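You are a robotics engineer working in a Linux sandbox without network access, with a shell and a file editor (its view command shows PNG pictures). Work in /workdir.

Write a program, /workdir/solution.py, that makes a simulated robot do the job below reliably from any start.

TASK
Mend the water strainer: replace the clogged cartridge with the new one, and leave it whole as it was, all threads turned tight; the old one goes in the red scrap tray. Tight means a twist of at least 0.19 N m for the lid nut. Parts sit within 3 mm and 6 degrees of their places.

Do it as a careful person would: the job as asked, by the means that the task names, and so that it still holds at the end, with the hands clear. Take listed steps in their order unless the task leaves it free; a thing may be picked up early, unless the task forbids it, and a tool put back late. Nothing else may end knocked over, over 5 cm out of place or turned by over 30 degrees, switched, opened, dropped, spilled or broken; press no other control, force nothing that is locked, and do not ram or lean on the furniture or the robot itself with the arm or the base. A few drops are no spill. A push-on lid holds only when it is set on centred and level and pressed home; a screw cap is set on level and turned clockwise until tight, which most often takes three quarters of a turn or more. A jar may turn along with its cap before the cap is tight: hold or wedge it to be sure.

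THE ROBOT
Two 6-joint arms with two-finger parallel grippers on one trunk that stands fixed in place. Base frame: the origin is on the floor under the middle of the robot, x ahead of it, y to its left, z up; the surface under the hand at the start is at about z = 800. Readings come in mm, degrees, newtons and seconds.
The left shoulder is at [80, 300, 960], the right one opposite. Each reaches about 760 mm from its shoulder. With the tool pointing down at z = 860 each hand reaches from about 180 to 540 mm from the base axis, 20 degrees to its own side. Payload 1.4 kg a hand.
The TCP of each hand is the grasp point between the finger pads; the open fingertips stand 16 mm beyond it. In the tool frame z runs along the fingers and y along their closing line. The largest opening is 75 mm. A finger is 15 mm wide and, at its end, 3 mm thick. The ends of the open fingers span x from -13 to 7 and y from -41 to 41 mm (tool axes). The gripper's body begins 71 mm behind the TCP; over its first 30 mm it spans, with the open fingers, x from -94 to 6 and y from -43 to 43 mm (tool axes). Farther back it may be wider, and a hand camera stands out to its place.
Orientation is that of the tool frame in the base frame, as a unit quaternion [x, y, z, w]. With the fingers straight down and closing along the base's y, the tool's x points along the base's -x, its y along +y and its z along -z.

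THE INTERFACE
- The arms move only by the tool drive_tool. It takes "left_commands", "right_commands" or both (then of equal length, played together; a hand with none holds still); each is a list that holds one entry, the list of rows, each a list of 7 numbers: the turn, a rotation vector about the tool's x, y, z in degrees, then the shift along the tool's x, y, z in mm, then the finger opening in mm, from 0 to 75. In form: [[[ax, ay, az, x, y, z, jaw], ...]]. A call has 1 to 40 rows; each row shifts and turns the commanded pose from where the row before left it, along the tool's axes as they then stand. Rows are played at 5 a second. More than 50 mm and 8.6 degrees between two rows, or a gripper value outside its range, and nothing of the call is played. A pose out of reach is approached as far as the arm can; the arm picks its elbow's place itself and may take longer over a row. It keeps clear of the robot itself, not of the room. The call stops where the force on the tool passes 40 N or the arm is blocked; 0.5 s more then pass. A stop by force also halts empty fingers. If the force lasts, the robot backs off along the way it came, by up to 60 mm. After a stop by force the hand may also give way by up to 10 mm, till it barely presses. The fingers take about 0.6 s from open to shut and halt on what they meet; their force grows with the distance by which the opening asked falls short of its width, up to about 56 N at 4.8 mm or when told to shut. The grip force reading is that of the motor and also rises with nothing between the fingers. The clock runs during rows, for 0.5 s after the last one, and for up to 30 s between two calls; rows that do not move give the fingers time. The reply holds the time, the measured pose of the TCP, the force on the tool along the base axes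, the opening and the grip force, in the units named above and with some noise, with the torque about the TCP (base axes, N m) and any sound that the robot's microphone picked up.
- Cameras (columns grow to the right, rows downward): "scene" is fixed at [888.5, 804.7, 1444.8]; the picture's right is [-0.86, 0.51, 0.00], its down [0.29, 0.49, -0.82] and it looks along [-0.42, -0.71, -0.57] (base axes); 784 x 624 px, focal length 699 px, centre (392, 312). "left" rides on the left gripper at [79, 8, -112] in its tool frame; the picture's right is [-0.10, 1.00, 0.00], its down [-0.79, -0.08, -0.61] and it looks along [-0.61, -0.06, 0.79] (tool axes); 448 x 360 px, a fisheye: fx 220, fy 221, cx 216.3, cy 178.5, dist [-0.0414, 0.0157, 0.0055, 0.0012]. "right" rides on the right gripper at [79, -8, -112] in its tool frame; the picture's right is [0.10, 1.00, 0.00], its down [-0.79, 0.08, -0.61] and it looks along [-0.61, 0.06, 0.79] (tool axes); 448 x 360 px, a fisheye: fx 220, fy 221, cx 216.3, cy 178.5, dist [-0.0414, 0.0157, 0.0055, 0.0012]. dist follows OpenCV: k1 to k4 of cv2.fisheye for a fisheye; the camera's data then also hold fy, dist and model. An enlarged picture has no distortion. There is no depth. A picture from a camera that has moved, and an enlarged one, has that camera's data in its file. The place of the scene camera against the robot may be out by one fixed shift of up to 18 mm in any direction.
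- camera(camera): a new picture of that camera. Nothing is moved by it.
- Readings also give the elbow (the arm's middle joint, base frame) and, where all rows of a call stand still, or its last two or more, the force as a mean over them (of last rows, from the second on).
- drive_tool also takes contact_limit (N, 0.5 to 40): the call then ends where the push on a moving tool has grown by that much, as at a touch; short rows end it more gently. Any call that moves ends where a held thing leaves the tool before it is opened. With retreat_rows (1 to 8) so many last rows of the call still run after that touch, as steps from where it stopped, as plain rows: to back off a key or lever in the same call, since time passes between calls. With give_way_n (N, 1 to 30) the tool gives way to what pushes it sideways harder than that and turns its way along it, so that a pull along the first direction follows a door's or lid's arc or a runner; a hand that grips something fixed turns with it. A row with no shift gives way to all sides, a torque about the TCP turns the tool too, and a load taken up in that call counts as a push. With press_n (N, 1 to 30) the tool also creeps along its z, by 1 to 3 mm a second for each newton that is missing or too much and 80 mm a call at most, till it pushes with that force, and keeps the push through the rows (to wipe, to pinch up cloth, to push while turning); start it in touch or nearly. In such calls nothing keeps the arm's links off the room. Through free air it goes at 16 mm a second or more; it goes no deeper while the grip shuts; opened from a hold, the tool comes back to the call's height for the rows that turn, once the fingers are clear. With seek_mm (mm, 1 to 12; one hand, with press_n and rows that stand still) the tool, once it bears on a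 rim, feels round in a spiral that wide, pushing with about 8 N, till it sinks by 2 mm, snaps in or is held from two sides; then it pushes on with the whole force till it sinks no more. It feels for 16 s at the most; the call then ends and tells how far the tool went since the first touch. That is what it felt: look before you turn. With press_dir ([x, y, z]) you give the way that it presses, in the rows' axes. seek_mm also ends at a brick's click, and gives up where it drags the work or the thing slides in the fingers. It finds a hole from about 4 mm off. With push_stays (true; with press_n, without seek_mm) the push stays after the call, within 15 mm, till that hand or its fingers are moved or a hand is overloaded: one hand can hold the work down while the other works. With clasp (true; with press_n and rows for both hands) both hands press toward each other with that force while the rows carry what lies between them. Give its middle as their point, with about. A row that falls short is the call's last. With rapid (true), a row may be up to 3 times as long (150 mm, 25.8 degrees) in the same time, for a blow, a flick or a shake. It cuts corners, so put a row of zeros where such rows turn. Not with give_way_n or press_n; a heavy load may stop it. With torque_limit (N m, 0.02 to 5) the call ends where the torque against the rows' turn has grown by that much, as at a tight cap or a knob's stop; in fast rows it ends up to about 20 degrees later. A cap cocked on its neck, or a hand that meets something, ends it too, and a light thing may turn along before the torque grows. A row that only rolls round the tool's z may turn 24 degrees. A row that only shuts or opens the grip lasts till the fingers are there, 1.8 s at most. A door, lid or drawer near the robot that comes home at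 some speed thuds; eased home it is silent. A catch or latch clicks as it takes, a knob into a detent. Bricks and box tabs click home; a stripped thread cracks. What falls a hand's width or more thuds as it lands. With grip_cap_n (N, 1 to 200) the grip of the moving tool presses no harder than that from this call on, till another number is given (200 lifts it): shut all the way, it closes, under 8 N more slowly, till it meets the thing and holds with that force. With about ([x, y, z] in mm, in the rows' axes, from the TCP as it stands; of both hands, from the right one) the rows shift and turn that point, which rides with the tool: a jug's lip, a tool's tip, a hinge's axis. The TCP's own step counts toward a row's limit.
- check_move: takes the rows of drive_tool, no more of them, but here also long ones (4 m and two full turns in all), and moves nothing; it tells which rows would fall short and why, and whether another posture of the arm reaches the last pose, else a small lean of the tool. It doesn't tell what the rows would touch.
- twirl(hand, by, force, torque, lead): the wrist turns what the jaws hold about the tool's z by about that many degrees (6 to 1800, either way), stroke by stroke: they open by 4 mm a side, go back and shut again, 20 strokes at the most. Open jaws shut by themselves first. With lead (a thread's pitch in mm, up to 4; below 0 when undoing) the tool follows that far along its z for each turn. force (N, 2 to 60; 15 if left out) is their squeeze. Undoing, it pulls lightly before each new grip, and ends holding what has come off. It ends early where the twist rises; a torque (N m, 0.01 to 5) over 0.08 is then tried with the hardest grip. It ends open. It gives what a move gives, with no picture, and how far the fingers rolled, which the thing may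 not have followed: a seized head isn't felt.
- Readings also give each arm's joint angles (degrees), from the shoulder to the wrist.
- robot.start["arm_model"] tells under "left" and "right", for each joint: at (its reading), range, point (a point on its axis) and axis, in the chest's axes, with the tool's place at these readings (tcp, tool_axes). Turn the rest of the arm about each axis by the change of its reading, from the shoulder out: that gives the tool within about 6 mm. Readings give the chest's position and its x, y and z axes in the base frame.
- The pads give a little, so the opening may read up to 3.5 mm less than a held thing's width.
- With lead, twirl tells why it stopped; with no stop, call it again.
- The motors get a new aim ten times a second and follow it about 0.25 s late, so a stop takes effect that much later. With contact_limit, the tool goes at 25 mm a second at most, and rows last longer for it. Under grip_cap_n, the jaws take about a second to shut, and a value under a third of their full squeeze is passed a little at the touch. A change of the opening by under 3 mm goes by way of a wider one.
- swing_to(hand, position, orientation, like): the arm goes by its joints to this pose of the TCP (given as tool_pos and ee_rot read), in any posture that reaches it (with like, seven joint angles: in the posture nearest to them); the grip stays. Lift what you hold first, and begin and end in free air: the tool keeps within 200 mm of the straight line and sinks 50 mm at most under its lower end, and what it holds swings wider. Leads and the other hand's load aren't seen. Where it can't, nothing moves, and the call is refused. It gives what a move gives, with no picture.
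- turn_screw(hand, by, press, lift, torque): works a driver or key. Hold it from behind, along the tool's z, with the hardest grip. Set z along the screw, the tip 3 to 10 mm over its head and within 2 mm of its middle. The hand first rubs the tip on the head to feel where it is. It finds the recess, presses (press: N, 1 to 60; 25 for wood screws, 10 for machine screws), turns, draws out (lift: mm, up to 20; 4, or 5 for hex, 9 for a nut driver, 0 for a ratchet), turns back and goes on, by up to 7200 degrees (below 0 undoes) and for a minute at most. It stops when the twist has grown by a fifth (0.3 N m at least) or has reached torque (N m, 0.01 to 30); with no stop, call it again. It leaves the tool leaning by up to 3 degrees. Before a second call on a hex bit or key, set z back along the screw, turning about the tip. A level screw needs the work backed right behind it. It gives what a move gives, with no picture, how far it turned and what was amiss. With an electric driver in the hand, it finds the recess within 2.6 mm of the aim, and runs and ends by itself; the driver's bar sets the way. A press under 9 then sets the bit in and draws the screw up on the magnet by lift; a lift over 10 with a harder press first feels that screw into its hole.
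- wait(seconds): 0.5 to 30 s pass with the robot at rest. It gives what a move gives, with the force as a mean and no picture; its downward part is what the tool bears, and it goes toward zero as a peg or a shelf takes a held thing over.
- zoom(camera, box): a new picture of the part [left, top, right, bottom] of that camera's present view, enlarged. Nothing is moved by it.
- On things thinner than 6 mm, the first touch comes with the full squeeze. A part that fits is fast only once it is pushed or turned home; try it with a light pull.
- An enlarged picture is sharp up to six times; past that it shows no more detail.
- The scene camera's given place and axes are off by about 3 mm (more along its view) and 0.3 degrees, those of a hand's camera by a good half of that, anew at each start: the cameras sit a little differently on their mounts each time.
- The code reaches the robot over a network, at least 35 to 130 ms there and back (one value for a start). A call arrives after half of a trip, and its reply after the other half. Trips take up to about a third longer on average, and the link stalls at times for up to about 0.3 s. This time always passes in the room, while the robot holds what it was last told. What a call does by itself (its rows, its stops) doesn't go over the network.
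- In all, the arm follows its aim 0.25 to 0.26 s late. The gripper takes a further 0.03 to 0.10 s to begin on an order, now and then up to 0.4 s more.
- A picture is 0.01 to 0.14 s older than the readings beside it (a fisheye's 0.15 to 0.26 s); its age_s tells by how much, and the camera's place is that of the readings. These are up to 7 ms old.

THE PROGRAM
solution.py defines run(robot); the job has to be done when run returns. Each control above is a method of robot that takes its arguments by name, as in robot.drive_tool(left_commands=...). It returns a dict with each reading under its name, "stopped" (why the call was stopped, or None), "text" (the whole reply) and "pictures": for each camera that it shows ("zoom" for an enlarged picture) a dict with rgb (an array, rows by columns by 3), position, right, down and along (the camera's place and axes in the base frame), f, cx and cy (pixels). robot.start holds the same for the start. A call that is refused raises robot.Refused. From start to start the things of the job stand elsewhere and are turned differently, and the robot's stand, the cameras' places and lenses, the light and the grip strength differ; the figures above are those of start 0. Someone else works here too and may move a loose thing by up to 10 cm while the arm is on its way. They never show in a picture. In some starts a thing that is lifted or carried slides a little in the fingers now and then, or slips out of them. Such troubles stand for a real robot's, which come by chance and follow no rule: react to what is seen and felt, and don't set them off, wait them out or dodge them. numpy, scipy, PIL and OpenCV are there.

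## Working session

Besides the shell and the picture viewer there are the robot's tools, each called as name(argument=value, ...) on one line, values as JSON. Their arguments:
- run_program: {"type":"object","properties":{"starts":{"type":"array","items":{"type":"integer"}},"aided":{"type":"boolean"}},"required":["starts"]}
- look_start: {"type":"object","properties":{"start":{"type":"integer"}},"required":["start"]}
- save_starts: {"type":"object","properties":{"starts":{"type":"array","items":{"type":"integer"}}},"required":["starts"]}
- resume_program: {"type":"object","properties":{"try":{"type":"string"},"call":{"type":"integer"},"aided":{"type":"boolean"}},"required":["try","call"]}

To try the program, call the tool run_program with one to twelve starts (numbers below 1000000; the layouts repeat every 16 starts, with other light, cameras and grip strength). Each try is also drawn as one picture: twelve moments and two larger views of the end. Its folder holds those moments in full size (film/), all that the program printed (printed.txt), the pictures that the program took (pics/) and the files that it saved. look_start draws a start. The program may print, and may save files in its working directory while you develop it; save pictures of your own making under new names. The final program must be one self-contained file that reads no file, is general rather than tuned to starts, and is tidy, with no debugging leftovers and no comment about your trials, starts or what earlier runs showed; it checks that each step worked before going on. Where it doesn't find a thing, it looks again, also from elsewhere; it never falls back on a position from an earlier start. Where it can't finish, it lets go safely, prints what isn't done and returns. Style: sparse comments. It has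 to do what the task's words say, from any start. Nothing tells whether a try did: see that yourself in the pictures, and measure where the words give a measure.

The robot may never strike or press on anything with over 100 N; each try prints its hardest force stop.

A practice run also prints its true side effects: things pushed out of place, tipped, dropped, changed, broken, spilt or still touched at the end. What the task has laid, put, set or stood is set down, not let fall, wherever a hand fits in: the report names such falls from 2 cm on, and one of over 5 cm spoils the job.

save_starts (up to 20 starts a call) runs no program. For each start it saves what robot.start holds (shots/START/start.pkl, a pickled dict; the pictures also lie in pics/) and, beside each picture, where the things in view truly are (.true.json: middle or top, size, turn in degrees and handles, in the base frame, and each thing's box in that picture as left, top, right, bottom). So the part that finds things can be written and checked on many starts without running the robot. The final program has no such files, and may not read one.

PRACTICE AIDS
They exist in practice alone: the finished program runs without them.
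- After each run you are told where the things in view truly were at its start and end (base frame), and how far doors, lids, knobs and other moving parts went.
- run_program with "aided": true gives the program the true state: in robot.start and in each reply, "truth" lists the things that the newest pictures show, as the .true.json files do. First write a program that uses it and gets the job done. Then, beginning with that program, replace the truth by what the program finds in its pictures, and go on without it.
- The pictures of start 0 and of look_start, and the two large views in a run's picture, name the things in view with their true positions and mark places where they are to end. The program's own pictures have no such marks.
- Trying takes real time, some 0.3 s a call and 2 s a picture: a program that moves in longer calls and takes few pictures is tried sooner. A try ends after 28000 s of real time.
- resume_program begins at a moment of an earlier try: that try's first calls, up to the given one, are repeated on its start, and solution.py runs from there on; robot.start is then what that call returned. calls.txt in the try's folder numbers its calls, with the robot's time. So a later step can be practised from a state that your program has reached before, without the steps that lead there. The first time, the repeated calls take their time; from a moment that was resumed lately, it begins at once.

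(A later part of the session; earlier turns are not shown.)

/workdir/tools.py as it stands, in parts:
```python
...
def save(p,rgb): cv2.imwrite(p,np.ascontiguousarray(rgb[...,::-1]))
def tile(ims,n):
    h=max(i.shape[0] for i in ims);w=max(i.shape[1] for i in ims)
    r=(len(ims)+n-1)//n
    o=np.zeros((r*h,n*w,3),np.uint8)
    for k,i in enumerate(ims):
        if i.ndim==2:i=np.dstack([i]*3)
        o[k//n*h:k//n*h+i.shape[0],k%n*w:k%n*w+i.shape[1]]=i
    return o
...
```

run_program(starts=[1,2,4,5,7,9,11,12,13,15], aided=true)

```text
start 1: the program ran to its end; ended at 69 s after 57 calls; force stops 0; side effects: none; picture: runs/012_start1/film.png
truly, at the start (base frame, mm): strainer body middle [436.0, -58.0, 830.0], turned -61.0 degrees; new cartridge middle [543.0, -94.0, 825.0], turned 14.0 degrees; strainer lid middle [436.0, -58.0, 854.0], turned -61.0 degrees; lid nut middle [409.0, -9.0, 858.0], turned -61.0 degrees; lid nut middle [463.0, -108.0, 858.0], turned -61.0 degrees; red scrap tray top [511.0, 146.0, 804.0], turned -94.0 degrees; strainer leaflet middle [465.0, 450.0, 933.0], turned -85.0 degrees; spares board middle [463.0, -309.0, 810.0], turned -94.0 degrees; scrap tray middle [511.0, 146.0, 815.0], turned -94.0 degrees; tool head middle [655.0, -254.0, 825.0], turned 147.0 degrees; silver sample puck middle [670.0, 300.0, 812.0], turned -90.0 degrees; red sample puck middle [660.0, 190.0, 812.0], turned -90.0 degrees; table top drawer middle [486.0, 425.0, 646.0], slid to 0.0 (shut 0.0, open 340.0)
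truly, at the end (base frame, mm): strainer body middle [436.0, -58.0, 830.0], turned -61.0 degrees; new cartridge middle [543.0, -94.0, 825.0], turned 14.0 degrees; strainer lid middle [436.0, -58.0, 854.0], turned -61.0 degrees; lid nut middle [409.0, -9.0, 858.0], turned -61.0 degrees; lid nut middle [463.0, -108.0, 858.0], turned -61.0 degrees; red scrap tray top [511.0, 146.0, 804.0], turned -94.0 degrees; spares board middle [463.0, -309.0, 810.0], turned -94.0 degrees; strainer leaflet middle [465.0, 450.0, 933.0], turned -85.0 degrees; scrap tray middle [511.0, 146.0, 815.0], turned -94.0 degrees; x-ray lamp middle [613.0, -550.0, 885.0], turned -90.0 degrees; left shutter lamp middle [652.0, -473.0, 885.0], turned -90.0 degrees
truly, parts that move: table top drawer slides from 0 (shut) to 340 (open) mm: 0 at the start, 0 to 0 on the way, 0 at the end; right shutter button slides from 0 (shut) to 3 (open) mm: -0 at the start, -0 to -0 on the way, -0 at the end; scan button slides from 0 (shut) to 3 (open) mm: -0 at the start, -0 to -0 on the way, -0 at the end; cold stream switch turns from 0 (shut) to 90 (open) degrees: 90 at the start, 90 to 90 on the way, 90 at the end; voltage dial turns from 0 (shut) to 270 (open) degrees: 270 at the start, 270 to 270 on the way, 270 at the end; left shutter button slides from 0 (shut) to 3 (open) mm: -0 at the start, -0 to -0 on the way, -0 at the end

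start 2: the program ran to its end; ended at 58 s after 33 calls; force stops 0; side effects: none; picture: runs/012_start2/film.png
truly, at the start (base frame, mm): strainer body middle [441.0, -23.0, 830.0], turned -125.0 degrees; new cartridge middle [297.0, 33.0, 825.0], turned 166.0 degrees; strainer lid middle [441.0, -23.0, 854.0], turned -125.0 degrees; lid nut middle [474.0, 23.0, 858.0], turned -125.0 degrees; lid nut middle [409.0, -68.0, 858.0], turned -125.0 degrees; red scrap tray top [405.0, 155.0, 804.0], turned -90.0 degrees; spares board middle [366.0, -258.0, 810.0], turned -73.0 degrees; green sample pin middle [570.0, 279.0, 831.0], turned -90.0 degrees; silver sample puck middle [570.0, 300.0, 812.0], turned -90.0 degrees; yellow sample pin middle [590.0, 294.0, 831.0], turned -90.0 degrees; yellow sample pin middle [548.0, 207.0, 831.0], turned -90.0 degrees; green sample pin middle [572.0, 207.0, 831.0], turned -90.0 degrees; white sample pin middle [540.0, 184.0, 831.0], turned -90.0 degrees; red sample puck middle [560.0, 190.0, 812.0], turned -90.0 degrees; blue sample pin middle [580.0, 184.0, 831.0], turned -90.0 degrees; red sample pin middle [560.0, 169.0, 831.0], turned -90.0 degrees
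truly, at the end (base frame, mm): strainer body middle [441.0, -23.0, 830.0], turned -125.0 degrees; new cartridge middle [297.0, 33.0, 825.0], turned 166.0 degrees; strainer lid middle [441.0, -23.0, 854.0], turned -125.0 degrees; lid nut middle [474.0, 23.0, 858.0], turned -125.0 degrees; lid nut middle [409.0, -68.0, 858.0], turned -125.0 degrees; red scrap tray top [405.0, 155.0, 804.0], turned -90.0 degrees; strainer leaflet middle [359.0, 447.0, 933.0], turned -94.0 degrees; spares board middle [366.0, -258.0, 810.0], turned -73.0 degrees; scrap tray middle [405.0, 155.0, 815.0], turned -90.0 degrees; left shutter lamp middle [552.0, -473.0, 885.0], turned -90.0 degrees; x-ray lamp middle [514.0, -550.0, 885.0], turned -90.0 degrees; white sample pin middle [540.0, 184.0, 831.0], turned -90.0 degrees; yellow sample pin middle [548.0, 207.0, 831.0], turned -90.0 degrees; tool head middle [555.0, -254.0, 825.0], turned 147.0 degrees; green sample pin middle [570.0, 279.0, 831.0], turned -90.0 degrees; silver sample puck middle [570.0, 300.0, 812.0], turned -90.0 degrees
truly, parts that move: right shutter button slides from 0 (shut) to 3 (open) mm: -0 at the start, -0 to -0 on the way, -0 at the end; left shutter button slides from 0 (shut) to 3 (open) mm: -0 at the start, -0 to -0 on the way, -0 at the end; x-ray off button slides from 0 (shut) to 3 (open) mm: -0 at the start, -0 to -0 on the way, -0 at the end; scan button slides from 0 (shut) to 3 (open) mm: -0 at the start, -0 to -0 on the way, -0 at the end; cold stream switch turns from 0 (shut) to 90 (open) degrees: 90 at the start, 90 to 90 on the way, 90 at the end

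start 4: the program ran to its end; ended at 60 s after 38 calls; force stops 0; side effects: none; picture: runs/012_start4/film.png
truly, at the start (base frame, mm): strainer body middle [462.0, -107.0, 830.0], turned -99.0 degrees; new cartridge middle [312.0, -47.0, 825.0], turned -160.0 degrees; strainer lid middle [462.0, -107.0, 854.0], turned -99.0 degrees; lid nut middle [470.0, -52.0, 858.0], turned -99.0 degrees; lid nut middle [453.0, -162.0, 858.0], turned -99.0 degrees; red scrap tray top [371.0, 102.0, 804.0], turned -97.0 degrees; strainer leaflet middle [361.0, 402.0, 933.0], turned -96.0 degrees; spares board middle [392.0, -352.0, 810.0], turned -89.0 degrees; scrap tray middle [371.0, 102.0, 815.0], turned -97.0 degrees; tool head middle [555.0, -304.0, 825.0], turned 147.0 degrees; green sample pin middle [570.0, 229.0, 831.0], turned -90.0 degrees; silver sample puck middle [570.0, 250.0, 812.0], turned -90.0 degrees; yellow sample pin middle [548.0, 157.0, 831.0], turned -90.0 degrees; white sample pin middle [540.0, 133.0, 831.0], turned -90.0 degrees; yellow sample pin middle [590.0, 243.0, 831.0], turned -90.0 degrees; green sample pin middle [572.0, 157.0, 831.0], turned -90.0 degrees
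truly, at the end (base frame, mm): strainer body middle [462.0, -107.0, 830.0], turned -99.0 degrees; new cartridge middle [312.0, -47.0, 825.0], turned -160.0 degrees; strainer lid middle [462.0, -107.0, 854.0], turned -99.0 degrees; lid nut middle [470.0, -52.0, 858.0], turned -99.0 degrees; lid nut middle [453.0, -162.0, 858.0], turned -99.0 degrees; red scrap tray top [371.0, 102.0, 804.0], turned -97.0 degrees; strainer leaflet middle [361.0, 402.0, 933.0], turned -96.0 degrees; spares board middle [392.0, -352.0, 810.0], turned -89.0 degrees; scrap tray middle [371.0, 102.0, 815.0], turned -97.0 degrees; tool head middle [555.0, -304.0, 825.0], turned 147.0 degrees; left shutter lamp middle [552.0, -523.0, 885.0], turned -90.0 degrees; x-ray lamp middle [513.0, -600.0, 885.0], turned -90.0 degrees; table top drawer middle [386.0, 375.0, 646.0], slid to 0.0 (shut 0.0, open 340.0); green sample pin middle [570.0, 229.0, 831.0], turned -90.0 degrees; yellow sample pin middle [548.0, 157.0, 831.0], turned -90.0 degrees; silver sample puck middle [570.0, 250.0, 812.0], turned -90.0 degrees
truly, parts that move: table top drawer slides from 0 (shut) to 340 (open) mm: 0 at the start, 0 to 0 on the way, 0 at the end; right shutter button slides from 0 (shut) to 3 (open) mm: -0 at the start, -0 to -0 on the way, -0 at the end; left shutter button slides from 0 (shut) to 3 (open) mm: -0 at the start, -0 to -0 on the way, -0 at the end; scan button slides from 0 (shut) to 3 (open) mm: -0 at the start, -0 to -0 on the way, -0 at the end

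start 5: the program ran to its end; ended at 54 s after 34 calls; force stops 0; side effects: none; picture: runs/012_start5/film.png
truly, at the start (base frame, mm): strainer body middle [443.0, 91.0, 830.0], turned -103.0 degrees; new cartridge middle [317.0, 32.0, 825.0], turned 155.0 degrees; strainer lid middle [443.0, 91.0, 854.0], turned -103.0 degrees; lid nut middle [455.0, 145.0, 858.0], turned -103.0 degrees; lid nut middle [430.0, 36.0, 858.0], turned -103.0 degrees; red scrap tray top [406.0, 288.0, 804.0], turned -100.0 degrees; spares board middle [398.0, -171.0, 810.0], turned -85.0 degrees; x-ray lamp middle [514.0, -400.0, 885.0], turned -90.0 degrees; left shutter lamp middle [552.0, -323.0, 885.0], turned -90.0 degrees; right shutter lamp middle [499.0, -476.0, 885.0], turned -90.0 degrees; scrap tray middle [406.0, 288.0, 815.0], turned -100.0 degrees; tool head middle [555.0, -104.0, 825.0], turned 147.0 degrees; left mirror knob middle [640.0, -337.0, 1039.0], turned to 0.0 degrees (shut -150.0, open 150.0); white sample pin middle [540.0, 334.0, 831.0], turned -90.0 degrees; yellow sample pin middle [548.0, 357.0, 831.0], turned -90.0 degrees; red sample pin middle [560.0, 319.0, 831.0], turned -90.0 degrees
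truly, at the end (base frame, mm): strainer body middle [443.0, 91.0, 830.0], turned -103.0 degrees; new cartridge middle [317.0, 32.0, 825.0], turned 155.0 degrees; strainer lid middle [443.0, 91.0, 854.0], turned -103.0 degrees; lid nut middle [455.0, 145.0, 858.0], turned -103.0 degrees; lid nut middle [430.0, 36.0, 858.0], turned -103.0 degrees; red scrap tray top [406.0, 288.0, 804.0], turned -100.0 degrees; scrap tray middle [406.0, 288.0, 815.0], turned -100.0 degrees; x-ray lamp middle [514.0, -400.0, 885.0], turned -90.0 degrees; spares board middle [398.0, -171.0, 810.0], turned -85.0 degrees; right shutter lamp middle [499.0, -476.0, 885.0], turned -90.0 degrees; left shutter lamp middle [552.0, -323.0, 885.0], turned -90.0 degrees; white sample pin middle [540.0, 334.0, 831.0], turned -90.0 degrees; strainer leaflet middle [371.0, 614.0, 933.0], turned -90.0 degrees; yellow sample pin middle [548.0, 357.0, 831.0], turned -90.0 degrees; red sample pin middle [560.0, 319.0, 831.0], turned -90.0 degrees; red sample puck middle [560.0, 340.0, 812.0], turned -90.0 degrees
truly, parts that move: left mirror knob turns from -150 (shut) to 150 (open) degrees: 0 at the start, 0 to 0 on the way, 0 at the end; right shutter button slides from 0 (shut) to 3 (open) mm: -0 at the start, -0 to -0 on the way, -0 at the end; scan button slides from 0 (shut) to 3 (open) mm: -0 at the start, -0 to -0 on the way, -0 at the end; left shutter button slides from 0 (shut) to 3 (open) mm: -0 at the start, -0 to -0 on the way, -0 at the end

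start 7: the program ran to its end; ended at 79 s after 63 calls; force stops 0; side effects: none; picture: runs/012_start7/film.png
truly, at the start (base frame, mm): strainer body middle [432.0, 11.0, 830.0], turned -70.0 degrees; new cartridge middle [456.0, -204.0, 831.0], turned -73.0 degrees; strainer lid middle [432.0, 11.0, 854.0], turned -70.0 degrees; lid nut middle [413.0, 64.0, 858.0], turned -70.0 degrees; lid nut middle [451.0, -41.0, 858.0], turned -70.0 degrees; red scrap tray top [409.0, 205.0, 804.0], turned -92.0 degrees; scrap tray middle [409.0, 205.0, 815.0], turned -92.0 degrees; spares board middle [430.0, -274.0, 810.0], turned -73.0 degrees; white sample pin middle [590.0, 234.0, 831.0], turned -90.0 degrees; yellow sample pin middle [598.0, 257.0, 831.0], turned -90.0 degrees; red sample pin middle [610.0, 219.0, 831.0], turned -90.0 degrees; left shutter lamp middle [602.0, -423.0, 885.0], turned -90.0 degrees; red sample puck middle [610.0, 240.0, 812.0], turned -90.0 degrees; green sample pin middle [622.0, 257.0, 831.0], turned -90.0 degrees; blue sample pin middle [630.0, 234.0, 831.0], turned -90.0 degrees; tool head middle [605.0, -204.0, 825.0], turned 147.0 degrees
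truly, at the end (base frame, mm): strainer body middle [432.0, 11.0, 830.0], turned -70.0 degrees; new cartridge middle [456.0, -204.0, 831.0], turned -73.0 degrees; strainer lid middle [432.0, 11.0, 854.0], turned -70.0 degrees; lid nut middle [413.0, 64.0, 858.0], turned -70.0 degrees; lid nut middle [451.0, -41.0, 858.0], turned -70.0 degrees; red scrap tray top [409.0, 205.0, 804.0], turned -92.0 degrees; spares board middle [430.0, -274.0, 810.0], turned -73.0 degrees; scrap tray middle [409.0, 205.0, 815.0], turned -92.0 degrees; strainer leaflet middle [418.0, 500.0, 933.0], turned -91.0 degrees; left shutter lamp middle [602.0, -423.0, 885.0], turned -90.0 degrees; right shutter lamp middle [549.0, -576.0, 885.0], turned -90.0 degrees; tool head middle [605.0, -204.0, 825.0], turned 147.0 degrees; white sample pin middle [590.0, 234.0, 831.0], turned -90.0 degrees; yellow sample pin middle [598.0, 257.0, 831.0], turned -90.0 degrees
truly, parts that move: right shutter button slides from 0 (shut) to 3 (open) mm: -0 at the start, -0 to -0 on the way, -0 at the end; scan button slides from 0 (shut) to 3 (open) mm: -0 at the start, -0 to -0 on the way, -0 at the end; left mirror knob turns from -150 (shut) to 150 (open) degrees: 0 at the start, 0 to 0 on the way, 0 at the end; left shutter button slides from 0 (shut) to 3 (open) mm: -0 at the start, -0 to -0 on the way, -0 at the end

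start 9: the program ran to its end; ended at 52 s after 31 calls; force stops 0; side effects: none; picture: runs/012_start9/film.png
truly, at the start (base frame, mm): strainer body middle [361.0, 25.0, 830.0], turned -29.0 degrees; new cartridge middle [479.0, -139.0, 825.0], turned 15.0 degrees; strainer lid middle [361.0, 25.0, 854.0], turned -29.0 degrees; lid nut middle [312.0, 52.0, 858.0], turned -29.0 degrees; lid nut middle [410.0, -2.0, 858.0], turned -29.0 degrees; red scrap tray top [411.0, 198.0, 804.0], turned -88.0 degrees; spares board middle [328.0, -168.0, 810.0], turned -90.0 degrees; scrap tray middle [411.0, 198.0, 815.0], turned -88.0 degrees; white sample pin middle [540.0, 233.0, 831.0], turned -90.0 degrees; yellow sample pin middle [548.0, 257.0, 831.0], turned -90.0 degrees; red sample pin middle [560.0, 219.0, 831.0], turned -90.0 degrees; strainer leaflet middle [358.0, 495.0, 933.0], turned -88.0 degrees; red sample puck middle [560.0, 240.0, 812.0], turned -90.0 degrees; green sample pin middle [572.0, 257.0, 831.0], turned -90.0 degrees; blue sample pin middle [580.0, 233.0, 831.0], turned -90.0 degrees; tool head middle [555.0, -204.0, 825.0], turned 147.0 degrees
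truly, at the end (base frame, mm): strainer body middle [361.0, 25.0, 830.0], turned -29.0 degrees; new cartridge middle [479.0, -139.0, 825.0], turned 15.0 degrees; strainer lid middle [361.0, 25.0, 854.0], turned -29.0 degrees; lid nut middle [312.0, 52.0, 858.0], turned -29.0 degrees; lid nut middle [410.0, -2.0, 858.0], turned -29.0 degrees; red scrap tray top [411.0, 198.0, 804.0], turned -88.0 degrees; spares board middle [328.0, -168.0, 810.0], turned -90.0 degrees; strainer leaflet middle [358.0, 495.0, 933.0], turned -88.0 degrees; scrap tray middle [411.0, 198.0, 815.0], turned -88.0 degrees; x-ray lamp middle [513.0, -500.0, 885.0], turned -90.0 degrees; left shutter lamp middle [552.0, -423.0, 885.0], turned -90.0 degrees; white sample pin middle [540.0, 233.0, 831.0], turned -90.0 degrees; right shutter lamp middle [499.0, -576.0, 885.0], turned -90.0 degrees; yellow sample pin middle [548.0, 257.0, 831.0], turned -90.0 degrees; red sample pin middle [560.0, 219.0, 831.0], turned -90.0 degrees; green sample pin middle [570.0, 329.0, 831.0], turned -90.0 degrees
truly, parts that move: right shutter button slides from 0 (shut) to 3 (open) mm: -0 at the start, -0 to -0 on the way, -0 at the end

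start 11: the program ran to its end; ended at 54 s after 39 calls; force stops 0; side effects: none; picture: runs/012_start11/film.png
truly, at the start (base frame, mm): strainer body middle [402.0, 49.0, 830.0], turned -47.0 degrees; new cartridge middle [529.0, 4.0, 825.0], turned -101.0 degrees; strainer lid middle [402.0, 49.0, 854.0], turned -47.0 degrees; lid nut middle [364.0, 90.0, 858.0], turned -47.0 degrees; lid nut middle [441.0, 8.0, 858.0], turned -47.0 degrees; red scrap tray top [392.0, 242.0, 804.0], turned -106.0 degrees; spares board middle [395.0, -216.0, 810.0], turned -94.0 degrees; left shutter lamp middle [602.0, -373.0, 885.0], turned -90.0 degrees; x-ray lamp middle [564.0, -450.0, 885.0], turned -90.0 degrees; scrap tray middle [392.0, 242.0, 815.0], turned -106.0 degrees; right shutter lamp middle [549.0, -526.0, 885.0], turned -90.0 degrees; tool head middle [605.0, -154.0, 825.0], turned 147.0 degrees; left mirror knob middle [690.0, -387.0, 1039.0], turned to 0.0 degrees (shut -150.0, open 150.0); white sample pin middle [590.0, 284.0, 831.0], turned -90.0 degrees; yellow sample pin middle [598.0, 307.0, 831.0], turned -90.0 degrees; red sample pin middle [610.0, 269.0, 831.0], turned -90.0 degrees
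truly, at the end (base frame, mm): strainer body middle [402.0, 49.0, 830.0], turned -47.0 degrees; new cartridge middle [529.0, 4.0, 825.0], turned -101.0 degrees; strainer lid middle [402.0, 49.0, 854.0], turned -47.0 degrees; lid nut middle [364.0, 90.0, 858.0], turned -47.0 degrees; lid nut middle [441.0, 8.0, 858.0], turned -47.0 degrees; red scrap tray top [392.0, 242.0, 804.0], turned -106.0 degrees; scrap tray middle [392.0, 242.0, 815.0], turned -106.0 degrees; spares board middle [395.0, -216.0, 810.0], turned -94.0 degrees; strainer leaflet middle [394.0, 547.0, 933.0], turned -92.0 degrees; x-ray lamp middle [564.0, -450.0, 885.0], turned -90.0 degrees; left shutter lamp middle [602.0, -373.0, 885.0], turned -90.0 degrees; right shutter lamp middle [549.0, -526.0, 885.0], turned -90.0 degrees; white sample pin middle [590.0, 284.0, 831.0], turned -90.0 degrees; yellow sample pin middle [598.0, 307.0, 831.0], turned -90.0 degrees; red sample pin middle [610.0, 269.0, 831.0], turned -90.0 degrees; red sample puck middle [610.0, 290.0, 812.0], turned -90.0 degrees
truly, parts that move: left mirror knob turns from -150 (shut) to 150 (open) degrees: 0 at the start, 0 to 0 on the way, 0 at the end; right shutter button slides from 0 (shut) to 3 (open) mm: -0 at the start, -0 to -0 on the way, -0 at the end

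start 12: the program ran to its end; ended at 76 s after 61 calls; force stops 0; side effects: none; picture: runs/012_start12/film.png
truly, at the start (base frame, mm): strainer body middle [470.0, 17.0, 830.0], turned -124.0 degrees; new cartridge middle [477.0, -264.0, 825.0], turned -174.0 degrees; strainer lid middle [470.0, 17.0, 854.0], turned -124.0 degrees; lid nut middle [501.0, 63.0, 858.0], turned -124.0 degrees; lid nut middle [438.0, -29.0, 858.0], turned -124.0 degrees; red scrap tray top [399.0, 200.0, 804.0], turned -95.0 degrees; spares board middle [334.0, -199.0, 810.0], turned -92.0 degrees; scrap tray middle [399.0, 200.0, 815.0], turned -95.0 degrees; left shutter lamp middle [552.0, -423.0, 885.0], turned -90.0 degrees; x-ray lamp middle [514.0, -500.0, 885.0], turned -90.0 degrees; tool head middle [555.0, -204.0, 825.0], turned 147.0 degrees; right shutter lamp middle [499.0, -576.0, 885.0], turned -90.0 degrees; left mirror knob middle [640.0, -437.0, 1039.0], turned to 0.0 degrees (shut -150.0, open 150.0); white sample pin middle [540.0, 234.0, 831.0], turned -90.0 degrees; red sample pin middle [560.0, 219.0, 831.0], turned -90.0 degrees; yellow sample pin middle [548.0, 257.0, 831.0], turned -90.0 degrees
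truly, at the end (base frame, mm): strainer body middle [470.0, 17.0, 830.0], turned -124.0 degrees; new cartridge middle [477.0, -264.0, 825.0], turned -174.0 degrees; strainer lid middle [470.0, 17.0, 854.0], turned -124.0 degrees; lid nut middle [501.0, 63.0, 858.0], turned -124.0 degrees; lid nut middle [438.0, -29.0, 858.0], turned -124.0 degrees; red scrap tray top [399.0, 200.0, 804.0], turned -95.0 degrees; spares board middle [334.0, -199.0, 810.0], turned -92.0 degrees; strainer leaflet middle [351.0, 498.0, 933.0], turned -94.0 degrees; scrap tray middle [399.0, 200.0, 815.0], turned -95.0 degrees; x-ray lamp middle [514.0, -500.0, 885.0], turned -90.0 degrees; left shutter lamp middle [552.0, -423.0, 885.0], turned -90.0 degrees; right shutter lamp middle [499.0, -576.0, 885.0], turned -90.0 degrees; white sample pin middle [540.0, 234.0, 831.0], turned -90.0 degrees; yellow sample pin middle [548.0, 257.0, 831.0], turned -90.0 degrees; tool head middle [555.0, -204.0, 825.0], turned 147.0 degrees; red sample pin middle [560.0, 219.0, 831.0], turned -90.0 degrees
truly, parts that move: left mirror knob turns from -150 (shut) to 150 (open) degrees: 0 at the start, 0 to 0 on the way, 0 at the end; right shutter button slides from 0 (shut) to 3 (open) mm: -0 at the start, -0 to -0 on the way, -0 at the end; left shutter button slides from 0 (shut) to 3 (open) mm: -0 at the start, -0 to -0 on the way, -0 at the end; scan button slides from 0 (shut) to 3 (open) mm: -0 at the start, -0 to -0 on the way, -0 at the end

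start 13: the program ran to its end; ended at 122 s after 103 calls; force stops 0; side effects: none; picture: runs/012_start13/film.png
truly, at the start (base frame, mm): strainer body middle [472.0, 77.0, 830.0], turned -120.0 degrees; new cartridge middle [392.0, -111.0, 831.0], turned -97.0 degrees; strainer lid middle [472.0, 77.0, 854.0], turned -120.0 degrees; lid nut middle [500.0, 126.0, 858.0], turned -120.0 degrees; lid nut middle [444.0, 29.0, 858.0], turned -120.0 degrees; red scrap tray top [369.0, 265.0, 804.0], turned -104.0 degrees; spares board middle [340.0, -165.0, 810.0], turned -97.0 degrees; left shutter lamp middle [552.0, -373.0, 885.0], turned -90.0 degrees; x-ray lamp middle [514.0, -450.0, 885.0], turned -90.0 degrees; scrap tray middle [369.0, 265.0, 815.0], turned -104.0 degrees; right shutter lamp middle [499.0, -526.0, 885.0], turned -90.0 degrees; tool head middle [555.0, -154.0, 825.0], turned 147.0 degrees; left mirror knob middle [640.0, -387.0, 1039.0], turned to 0.0 degrees (shut -150.0, open 150.0); white sample pin middle [540.0, 284.0, 831.0], turned -90.0 degrees; yellow sample pin middle [548.0, 307.0, 831.0], turned -90.0 degrees; red sample pin middle [560.0, 269.0, 831.0], turned -90.0 degrees
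truly, at the end (base frame, mm): strainer body middle [472.0, 77.0, 830.0], turned -120.0 degrees; new cartridge middle [392.0, -111.0, 831.0], turned -97.0 degrees; strainer lid middle [472.0, 77.0, 854.0], turned -120.0 degrees; lid nut middle [500.0, 126.0, 858.0], turned -120.0 degrees; lid nut middle [444.0, 29.0, 858.0], turned -120.0 degrees; red scrap tray top [369.0, 265.0, 804.0], turned -104.0 degrees; scrap tray middle [369.0, 265.0, 815.0], turned -104.0 degrees; spares board middle [340.0, -165.0, 810.0], turned -97.0 degrees; x-ray lamp middle [514.0, -450.0, 885.0], turned -90.0 degrees; strainer leaflet middle [344.0, 570.0, 933.0], turned -91.0 degrees; left shutter lamp middle [552.0, -373.0, 885.0], turned -90.0 degrees; right shutter lamp middle [499.0, -526.0, 885.0], turned -90.0 degrees; white sample pin middle [540.0, 284.0, 831.0], turned -90.0 degrees; yellow sample pin middle [548.0, 307.0, 831.0], turned -90.0 degrees; red sample pin middle [560.0, 269.0, 831.0], turned -90.0 degrees; red sample puck middle [560.0, 290.0, 812.0], turned -90.0 degrees
truly, parts that move: left mirror knob turns from -150 (shut) to 150 (open) degrees: 0 at the start, 0 to 0 on the way, 0 at the end; right shutter button slides from 0 (shut) to 3 (open) mm: -0 at the start, -0 to -0 on the way, -0 at the end; scan button slides from 0 (shut) to 3 (open) mm: -0 at the start, -0 to -0 on the way, -0 at the end; left shutter button slides from 0 (shut) to 3 (open) mm: -0 at the start, -0 to -0 on the way, -0 at the end

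start 15: the program ran to its end; ended at 56 s after 38 calls; force stops 0; side effects: none; picture: runs/012_start15/film.png
truly, at the start (base frame, mm): strainer body middle [394.0, 101.0, 830.0], turned -65.0 degrees; new cartridge middle [525.0, 29.0, 825.0], turned 172.0 degrees; strainer lid middle [394.0, 101.0, 854.0], turned -65.0 degrees; lid nut middle [371.0, 151.0, 858.0], turned -65.0 degrees; lid nut middle [418.0, 50.0, 858.0], turned -65.0 degrees; red scrap tray top [496.0, 285.0, 804.0], turned -95.0 degrees; spares board middle [423.0, -145.0, 810.0], turned -71.0 degrees; x-ray lamp middle [564.0, -400.0, 885.0], turned -90.0 degrees; left shutter lamp middle [602.0, -323.0, 885.0], turned -90.0 degrees; right shutter lamp middle [549.0, -476.0, 885.0], turned -90.0 degrees; tool head middle [605.0, -104.0, 825.0], turned 147.0 degrees; scrap tray middle [496.0, 285.0, 815.0], turned -95.0 degrees; left mirror knob middle [690.0, -337.0, 1039.0], turned to 0.0 degrees (shut -150.0, open 150.0); small spot lamp middle [598.0, -615.0, 943.0], turned -90.0 degrees; white sample pin middle [590.0, 334.0, 831.0], turned -90.0 degrees; red sample pin middle [610.0, 319.0, 831.0], turned -90.0 degrees
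truly, at the end (base frame, mm): strainer body middle [394.0, 101.0, 830.0], turned -65.0 degrees; new cartridge middle [525.0, 29.0, 825.0], turned 172.0 degrees; strainer lid middle [394.0, 101.0, 854.0], turned -65.0 degrees; lid nut middle [371.0, 151.0, 858.0], turned -65.0 degrees; lid nut middle [418.0, 50.0, 858.0], turned -65.0 degrees; red scrap tray top [496.0, 285.0, 804.0], turned -95.0 degrees; spares board middle [423.0, -145.0, 810.0], turned -71.0 degrees; scrap tray middle [496.0, 285.0, 815.0], turned -95.0 degrees; x-ray lamp middle [564.0, -400.0, 885.0], turned -90.0 degrees; right shutter lamp middle [549.0, -476.0, 885.0], turned -90.0 degrees; strainer leaflet middle [420.0, 594.0, 933.0], turned -89.0 degrees; left shutter lamp middle [602.0, -323.0, 885.0], turned -90.0 degrees; white sample pin middle [590.0, 334.0, 831.0], turned -90.0 degrees; yellow sample pin middle [598.0, 357.0, 831.0], turned -90.0 degrees; red sample pin middle [610.0, 319.0, 831.0], turned -90.0 degrees; red sample puck middle [610.0, 340.0, 812.0], turned -90.0 degrees
truly, parts that move: left mirror knob turns from -150 (shut) to 150 (open) degrees: 0 at the start, 0 to 0 on the way, 0 at the end; right shutter button slides from 0 (shut) to 3 (open) mm: -0 at the start, -0 to -0 on the way, -0 at the end; scan button slides from 0 (shut) to 3 (open) mm: -0 at the start, -0 to -0 on the way, -0 at the end
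```

```bash
cd /workdir; cat /tmp/mock_all.txt; for s in 1 2 4 5 7 9 11 12 13 15; do echo "--- $s"; grep -E "seek|TROUBLE|STOP|survey|spot |gate" runs/012_start$s/out.txt | cut -c1-150; done; grep -hE "before|resync|lag" runs/012_start{2,5}/out.txt | cut -c1-150
```

```text
Stopped: a pose is out of reach. Not done: take off the second nut, take off the lid, scrap the old cartridge, fit the new cartridge, put the lid back, screw on the second nut, screw on the first nut.
12 t 182 calls 116 leaflet 99 {-1: [-1, 0.0]} {'lid': [0.0, -0.0, 42.0], 'old': [176.0, 87.0, 8.0], 'new': [229.0, 163.0, 0.0], 1: [146.0, -100.0, 0.0], -1: [-56.0, 0.0, 50.0]} troubles 3
1 t 663 calls 391 leaflet 4 {-1: [np.float64(-1.0), np.float64(-29.01022701918798)], 1: [np.float64(1.0), np.float64(-29.00623850696131)]} {'lid': [0.0, 0.0, 42.0], 'old': [14.0, -1.0, 4.0], 'new': [0.0, 0.0, 8.0], 1: [56.0, 0.0, 50.0], -1: [-56.0, 0.0, 50.0]} troubles 0
Traceback (most recent call last):
  File "/workdir/mock.py", line 116, in <module>
    m=Mock(); S.run(m)
  File "/workdir/mock.py", line 14, in __init__
    s.B=P('strainer body',800); s.tray=P('scrap tray',800); s.board=P('spares board',800) if 'spares board' in tr else pose([400,-400,800])
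                                       ~^^^^^^^^^^^^^^^^^^
  File "/workdir/mock.py", line 13, in P
    def P(n,z): o=tr[n]; return pose([*o['centre'][:2],z],yawed(o['yaw']))
                  ~~^^^
KeyError: 'scrap tray'
5 t 701 calls 438 leaflet 99 {-1: [np.float64(-1.0), np.float64(-29.001132102311843)], 1: [np.float64(1.0), np.float64(-29.008420177685977)]} {'lid': [0.0, 0.0, 42.0], 'old': [13.0, 2.0, 4.0], 'new': [0.0, 0.0, 8.0], 1: [56.0, 0.0, 50.0], -1: [-56.0, 0.0, 50.0]} troubles 0
9 t 737 calls 471 leaflet 15 {-1: [np.float64(-1.0), np.float64(-29.002856304627798)], 1: [np.float64(1.0), np.float64(-29.00850214210287)]} {'lid': [0.0, 0.0, 42.0], 'old': [8.0, 2.0, 4.0], 'new': [0.0, 0.0, 8.0], 1: [56.0, 0.0, 50.0], -1: [-56.0, 0.0, 50.0]} troubles 0
10 t 671 calls 408 leaflet 99 {-1: [np.float64(-1.0), np.float64(-29.004209407586856)], 1: [np.float64(1.0), np.float64(-29.00935811084595)]} {'lid': [0.0, 0.0, 42.0], 'old': [13.0, 1.0, 4.0], 'new': [0.0, 0.0, 8.0], 1: [56.0, 0.0, 50.0], -1: [-56.0, 0.0, 50.0]} troubles 0
--- 1
[5|6] seek 0.77 [455.4 -48.5 815.4] -63.56221374899381 5.699411502922244 ner body [436, -58, 830] y-61 t0
[42|41] survey [505.2 154.4 797.4] [534.9 -90.7 801.1] [426.9 -55.6 -61.7] rap tray [511, 146, 815] y-94 t0 | artridge [543, -94, 825] y14 t0 | ner bo
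[42|41] spot the lid [ 345.  -127.5] -82 46
[42|41] spot a nut [ 335.  -237.5] 0 42
[42|41] spot a nut [342.5  72.5] 0 38
[51|54] seek 0.77 [426.7 -87.  806.6] -64.78566638179193 2.7882528837178 ner body [436, -58, 830] y-61 t0
--- 2
[7|14] seek 0.85 [455.5 -21.  809.2] -125.53424420807086 3.709646950131167 ner body [441, -23, 830] y-125 t0
[20|31] survey [403.6 163.2 801. ] [293.2  38.4 802.2] [ 435.9  -21.4 -125.5] rap tray [405, 155, 815] y-90 t0 | artridge [297, 33, 825] y166 t0 | ner
[20|31] spot the lid [280. -85.] -105 51
[20|31] spot a nut [367.5  27.5] 0 43
[20|31] spot a nut [297.5 112.5] 0 43
[29|46] seek 0.74 [434.2 -36.7 797.6] -122.62732804754322 5.017432593818604 ner body [441, -23, 830] y-125 t0
--- 4
[5|6] seek 0.83 [459.  -95.3 798.5] -97.40749946641134 2.302092742472731 ner body [462, -107, 830] y-99 t0
[18|22] survey [367.5 108.5 799.2] [305.2 -41.4 801.7] [ 458.4 -104.6  -99.6] rap tray [371, 102, 815] y-97 t0 | artridge [312, -47, 825] y-160 t0 | n
[18|22] spot the lid [ 352.5 -152.5] -100 55
[18|22] spot a nut [382.5 -42.5] 0 44
[18|22] spot a nut [357.5   7.5] 0 41
[27|37] seek 0.19 [582.5 381.6 825.9] -126.78467486869896 3.0218352937346404 ner body [462, -107, 830] y-99 t0
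[28|37] seek 0.80 [472.8 -98.7 788.4] -97.85215080780635 0.3969933357507992 ner body [462, -107, 830] y-99 t0
--- 5
[5|7] seek 0.88 [444.8 106.  802.7] -101.64883392966559 2.360421312034217 ner body [443, 91, 830] y-103 t0
[21|27] survey [402.9 297.3 798.7] [316.9  36.6 799.9] [ 438.8   94.1 -102.2] rap tray [406, 288, 815] y-100 t0 | artridge [317, 32, 825] y155 t0 | ne
[21|27] spot the lid [312.5 155. ] -122 56
[21|27] spot a nut [355.  -27.5] 0 42
[21|27] spot a nut [355.   97.5] 0 41
[30|42] seek 0.74 [450.   89.1 811.1] -99.68513751210855 4.335656628397027 ner body [443, 91, 830] y-103 t0
--- 7
[7|12] seek 0.82 [433.3  22.5 810.9] -71.88280749825628 4.597908358059225 ner body [432, 11, 830] y-70 t0
[44|48] survey [396.5 209.2 797.5] [ 449.8 -204.   803.9] [419.5  11.1 -70. ] rap tray [409, 205, 815] y-92 t0 | artridge [456, -204, 831] y-73 t0 | n
[44|48] spot the lid [327.5 -22.5] -70 56
[44|48] spot a nut [ 387.5 -120. ] 0 43
[44|48] spot a nut [310.  90.] 0 44
[53|61] seek 0.83 [435.4  47.2 775.4] -71.83619276383214 5.082317835456122 ner body [432, 11, 830] y-70 t0
--- 9
[5|7] seek 0.84 [362.7  32.4 803. ] -29.392955958512438 3.007332868694091 ner body [361, 25, 830] y-29 t0
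[18|25] survey [409.2 202.7 798.5] [ 483.7 -137.1  801.3] [358.7  24.6 -28.5] rap tray [411, 198, 815] y-88 t0 | artridge [479, -139, 825] y15 t0 | ne
[18|25] spot the lid [ 357.5 -350. ] -28 58
[18|25] spot a nut [267.5 -22.5] 0 44
[18|25] spot a nut [255. 125.] 0 35
[27|41] seek 0.83 [349.8  20.8 800.5] -25.55009059590509 3.8785373603491076 ner body [361, 25, 830] y-29 t0
--- 11
[5|7] seek 0.80 [388.3  58.6 796.1] -45.25033385202678 1.4908953156155418 ner body [402, 49, 830] y-47 t0
[26|30] survey [385.  243.3 797.5] [516.3   2.1 800.4] [400.1  49.4 -45.4] rap tray [392, 242, 815] y-106 t0 | artridge [529, 4, 825] y-101 t0 | ner b
[26|30] spot the lid [325. -25.] -65 48
[26|30] spot a nut [452.5 140. ] 0 39
[26|30] spot a nut [300. 165.] 0 38
[35|43] seek 0.81 [404.1  34.7 809.6] -44.86790010851368 3.7860427596730624 ner body [402, 49, 830] y-47 t0
--- 12
[5|7] seek 0.83 [475.4  58.3 829.1] -120.48077583485222 6.868596870996675 ner body [470, 17, 830] y-124 t0
[9|16]    gate [-13.8 -10.4 -15.6  -1.9   2.3   0.3] 525.015838147332
[44|47] survey [391.7 226.8 801.1] [ 479.5 -253.3  808.4] [ 453.5   26.  -124.4] rap tray [399, 200, 815] y-95 t0 | artridge [477, -264, 825] y-174 t0
[44|47] spot the lid [367.5  75. ] -124 56
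[44|47] spot a nut [327.5 -30. ] 0 43
[44|47] spot a nut [325. 135.] 0 43
[53|60] seek 0.76 [473.8  18.1 798.2] -123.15193847991833 1.6630391249728602 ner body [470, 17, 830] y-124 t0
--- 13
[5|6] seek 0.16 [514.2  45.2 805.2] -21.86106151866284 3.797984783763491 ner body [472, 77, 830] y-120 t0
[8|12] seek 0.84 [491.8  80.1 821.3] -120.68113397689989 3.7166235660778892 ner body [472, 77, 830] y-120 t0
[13|23]    gate [ -5.   -3.2 -11.3  -0.1   0.9  -0.1] 140.25680796100374
[51|54] TROUBLE the new cartridge is not to be seen find:968 < survey:1290
[54|57] seek 0.82 [466.6  84.9 804.4] -118.04958327647701 0.42501598449850886 ner body [472, 77, 830] y-120 t0
[84|90] survey [352.5 280.8 800.4] [ 394.6 -102.2  804.7] [ 461.9   84.  -117.8] rap tray [369, 265, 815] y-104 t0 | artridge [392, -111, 831] y-97 t0
[84|90] spot the lid [332.5  47.5] -118 56
[84|90] spot a nut [325. 150.] 0 44
[84|90] spot a nut [422.5 180. ] 0 39
[93|104] seek 0.85 [467.2  89.2 791.6] -116.32062902324677 1.1362979083634537 ner body [472, 77, 830] y-120 t0
--- 15
[5|6] seek 0.87 [388.1 104.5 787.4] -60.71725494886842 0.43470647524877504 ner body [394, 101, 830] y-65 t0
[23|28] survey [494.5 286.3 797.7] [518.8  30.6 801.9] [396.2 103.6 -64.2] rap tray [496, 285, 815] y-95 t0 | artridge [525, 29, 825] y172 t0 | ner bo
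[23|28] spot the lid [335.  25.] -64 47
[23|28] spot a nut [325. 245.] 0 43
[23|28] spot a nut [380. 265.] 0 43
[32|42] seek 0.82 [395.5 121.3 791.1] -63.151373700713016 1.7672813749004033 ner body [394, 101, 830] y-65 t0
[20|31] before [ 0.5  1.  -1.6  0.9 -0.3 -0.5]
[21|34] resync [ 0.   0.1 -0.   0.1 -0.1 -0. ] t: 34.0
[22|36] lag [ 0.3  0.8 -0.5  0.3  0.7  0.6] [ 0.5 -1.1 -1.8 -0.2 -0.1  0. ]
[23|38] lag [-0.2 -1.1  0.4 -0.6 -0.6 -0.8] [ 0.   0.9  3.8  0.3 -0.2  0.4]
[24|40] lag [ 0.3  1.  -1.2  0.6  0.6  0.6] [ 0.5  0.7 -0.2  0.1 -0.   0.1]
[21|27] before [-0.4 -1.4  1.2  0.4  0.4  0.5]
[22|30] resync [-0.  -0.1  0.  -0.1  0.1 -0. ] t: 30.0
[23|32] lag [ 0.1  0.5 -1.   0.3  0.4  0.3] [ 0.6  1.4  3.1  0.4 -0.2  0.2]
[24|34] lag [-0.7 -1.2  1.  -0.8 -0.6 -0.8] [ 0.9 -1.8  1.6  0.1 -0.1 -0. ]
[25|36] lag [ 0.1  1.  -1.6  0.7  0.5  0.4] [ 1.5  2.1  3.8  0.2 -0.1  0.1]
```

```bash
cd /workdir && for s in 1 7 12 13 11 15; do echo "--- $s"; grep -E "examine|sight" runs/012_start$s/out.txt | head -32 | cut -c1-125 | awk '{print}' | grep -E "cartr|sight" | sed 's/examine the new cartridge//' | head -9; done; python3 - <<'E'
import glob,cv2
from tools import *
ims=[]
for s in (1,7,12,13):
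    f=sorted(glob.glob('runs/012_start%d/dbg/*over.jpg'%s))[1:4]+sorted(glob.glob('runs/012_start%d/dbg/*map.jpg'%s))[-1:]
    ims+=[cv2.resize(cv2.imread(x)[...,::-1],(448,360) if 'over' in x else (448,197)) for x in f]
save('v/a.png',tile(ims,4))
E
```

```text
--- 1
[7|12]    sight 0.84 [-1.4 -4.4 -2.9  0.7  0.7  1.1] [0.1 0.  0.3] [430.6 -47.5 -62.3]
[18|21]     0.54 [ 1.3  0.4 -0.9 -0.5 -0.2  0. ] [528.8 -87.1 801.1]
[19|21]     0.17 [0.9 3.1 0.2 0.1 0.1 0. ] [ 438.4 -114.4  802.2]
[20|21]     0.17 [-1.9 -1.8 -0.3  0.2  0.   0. ] [ 470.6 -196.8  801.7]
[21|21]     0.19 [ 2.9 -1.9  0.3 -0.2 -0.   0. ] [487.9 -84.4 802.3]
[24|27]     0.49 [ 0.6 -0.7 -0.4 -0.2 -0.1 -0. ] [530.6 -90.7 801.6]
[25|27]     0.22 [ 0.6  0.9  0.1  0.   0.3 -0. ] [ 540.6 -404.1  802.1]
[26|27]     0.23 [11.   0.3  0.9 -0.1 -0.2 -0. ] [ 523.5 -469.7  802.9]
[27|27]     0.15 [ 6.6  2.7  0.5  0.1  0.  -0. ] [ 439.1 -127.3  802.5]
--- 7
[9|18]    sight 0.87 [-5.4 -0.9 -1.9 -0.5  0.9 -0.3] [0.1 0.  0.3] [421.5  10.5 -70.4]
[20|28]     0.51 [-0.6 -2.6 -0.1 -1.4 -0.2  0. ] [ 449.4 -205.1  801.9]
[21|28]     0.22 [ 0.9 -0.4  0.  -0.3  0.1  0. ] [598.4 304.6 802. ]
[22|28]     0.18 [ 0.7 -2.3 -0.3 -0.   0.  -0. ] [ 418.2 -152.3  801.7]
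[23|28]     0.18 [ 0.6 13.7 -0.5 -0.1  0.   0. ] [ 538.1 -198.8  801.5]
[26|33]     0.58 [ 0.2  0.5  0.5 -0.  -1.   0. ] [ 452.7 -204.5  802.5]
[27|33]     0.25 [ 5.2 -1.6  0.1  0.3  0.2  0. ] [422.7 -76.6 802.1]
[28|33]     0.15 [-12.4   9.6   0.3   0.2  -0.1  -0. ] [352.6  77.1 802.3]
[29|33]     0.20 [3.3 4.  0.  0.3 0.2 0. ] [ 505.8 -363.5  802. ]
--- 12
[7|13]    sight 0.89 [26.1 -6.4 12.8  3.5 -2.5  0.2] [0.1 0.  0.5] [ 447.    51.1 -118.9]
[9|16]    sight 0.88 [-13.8 -10.4 -15.6  -1.9   2.3   0.3] [ 0.1 -0.1  0.8] [ 460.6   30.  -124.7]
[20|26]     0.21 [ 0.3  5.2  0.2 -0.3 -0.5 -0. ] [620.3 392.7 802.2]
[21|26]     0.18 [-1.4 10.1 -0.4  0.   0.2  0. ] [ 503.6 -187.4  801.6]
[22|26]     0.28 [-0.9  0.9 -0.  -0.3 -0.   0. ] [566.6 325.9 802. ]
[23|26]     0.18 [ 0.1 -1.6 -0.2 -0.2  0.2  0. ] [365.1 -89.1 801.8]
[26|32]     0.52 [-6.4  1.2  0.2 -0.8  0.1  0. ] [ 486.1 -253.8  802.2]
[27|32]     0.20 [-2.1 -0.8 -0.4 -0.3 -0.   0. ] [ 430.4 -235.8  801.6]
[28|32]     0.19 [2.  2.9 0.1 0.4 0.2 0. ] [ 484.5 -364.6  802.1]
--- 13
[10|19]    sight 0.54 [10.3 19.8 19.4 -0.6 -0.9 -2.1] [0.1 0.  0.3] [ 470.5   75.  -119.9]
[11|19]    sight 0.82 [-3.3 12.6 10.2  1.4 -0.9 -0.1] [0.1 0.  0.3] [ 470.5   75.  -119.9]
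[13|23]    sight 0.87 [ -5.   -3.2 -11.3  -0.1   0.9  -0.1] [0.6 0.3 0.7] [ 464.3   86.5 -117.6]
[24|33]     0.59 [-5.4 -0.4  3.6  0.2  0.3 -0. ] [397.1 -97.9 805.6]
[25|33]     0.22 [-0.9 -0.2  0.  -0.   0.2  0. ] [ 516.6 -155.2  802. ]
[26|33]     0.24 [ 3.1  2.   0.2  0.   0.2 -0. ] [ 530.6 -105.5  802.2]
[27|33]     0.17 [-2.2  2.1 -0.2 -0.  -0.  -0. ] [477.8 162.1 801.8]
[30|39]     0.43 [-2.8  0.2 -0.7  0.2 -0.8  0. ] [407.2 -97.3 801.3]
[31|39]     0.19 [ 0.6 -0.1  0.   0.   0.4 -0. ] [ 493.1 -325.1  802. ]
--- 11
[7|13]    sight 0.85 [ -0.7 -10.8  -0.2  -0.3   1.4   1. ] [-0.1 -0.  -0.1] [394.4  55.  -45.8]
[9|15]    sight 0.87 [ 2.9  3.4  2.2  0.5 -0.7 -0.2] [-1.1 -1.  -0.3] [399.   48.7 -45.7]
[20|25]     0.25 [-2.7  7.  -0.3 -0.2  0.  -0. ] [594.8 352.  801.7]
[21|25]     0.17 [-0.5 -1.2 -0.3 -0.   0.2  0. ] [ 427.  -121.2  801.7]
[22|25]     0.22 [-2.5  2.5 -0.5 -0.   0.3 -0. ] [ 552.5 -162.5  801.5]
[23|25]     0.20 [-2.2 -0.6 -0.5  0.1  0.5 -0. ] [222.8 351.9 801.5]
[26|30]     0.69 [ 1.3 -0.4 -1.6 -0.3 -0.5  0. ] [516.3   2.1 800.4]
[37|50]    sight 0.80 [-0.3 -0.8 -0.2 -0.7  0.7  0.2] [ 0.1 -0.   0.4] [394.1  47.1 -46.9]
--- 15
[7|13]    sight 0.88 [-0.6 -8.5  0.4 -0.4  0.3 -0.4] [-0.1  0.  -0.3] [394.8 109.2 -62.6]
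[9|15]    sight 0.91 [ 0.6  1.3  1.2  0.3 -0.  -0.1] [-0.7 -0.5 -0.3] [395.9 103.1 -64.2]
[23|28]     0.68 [-1.2  0.6 -0.1 -0.1 -0.3 -0. ] [518.8  30.6 801.9]
[34|48]    sight 0.82 [  3.1 -16.1   2.4  -1.    1.9   0.5] [-0.1 -0.  -0.4] [401.1 112.8 -61.7]
[36|51]    sight 0.83 [-0.3  0.6 -0.   0.1 -0.1  0.1] [ 0.  -0.4 -0.7] [408.7  98.4 -65.7]
```

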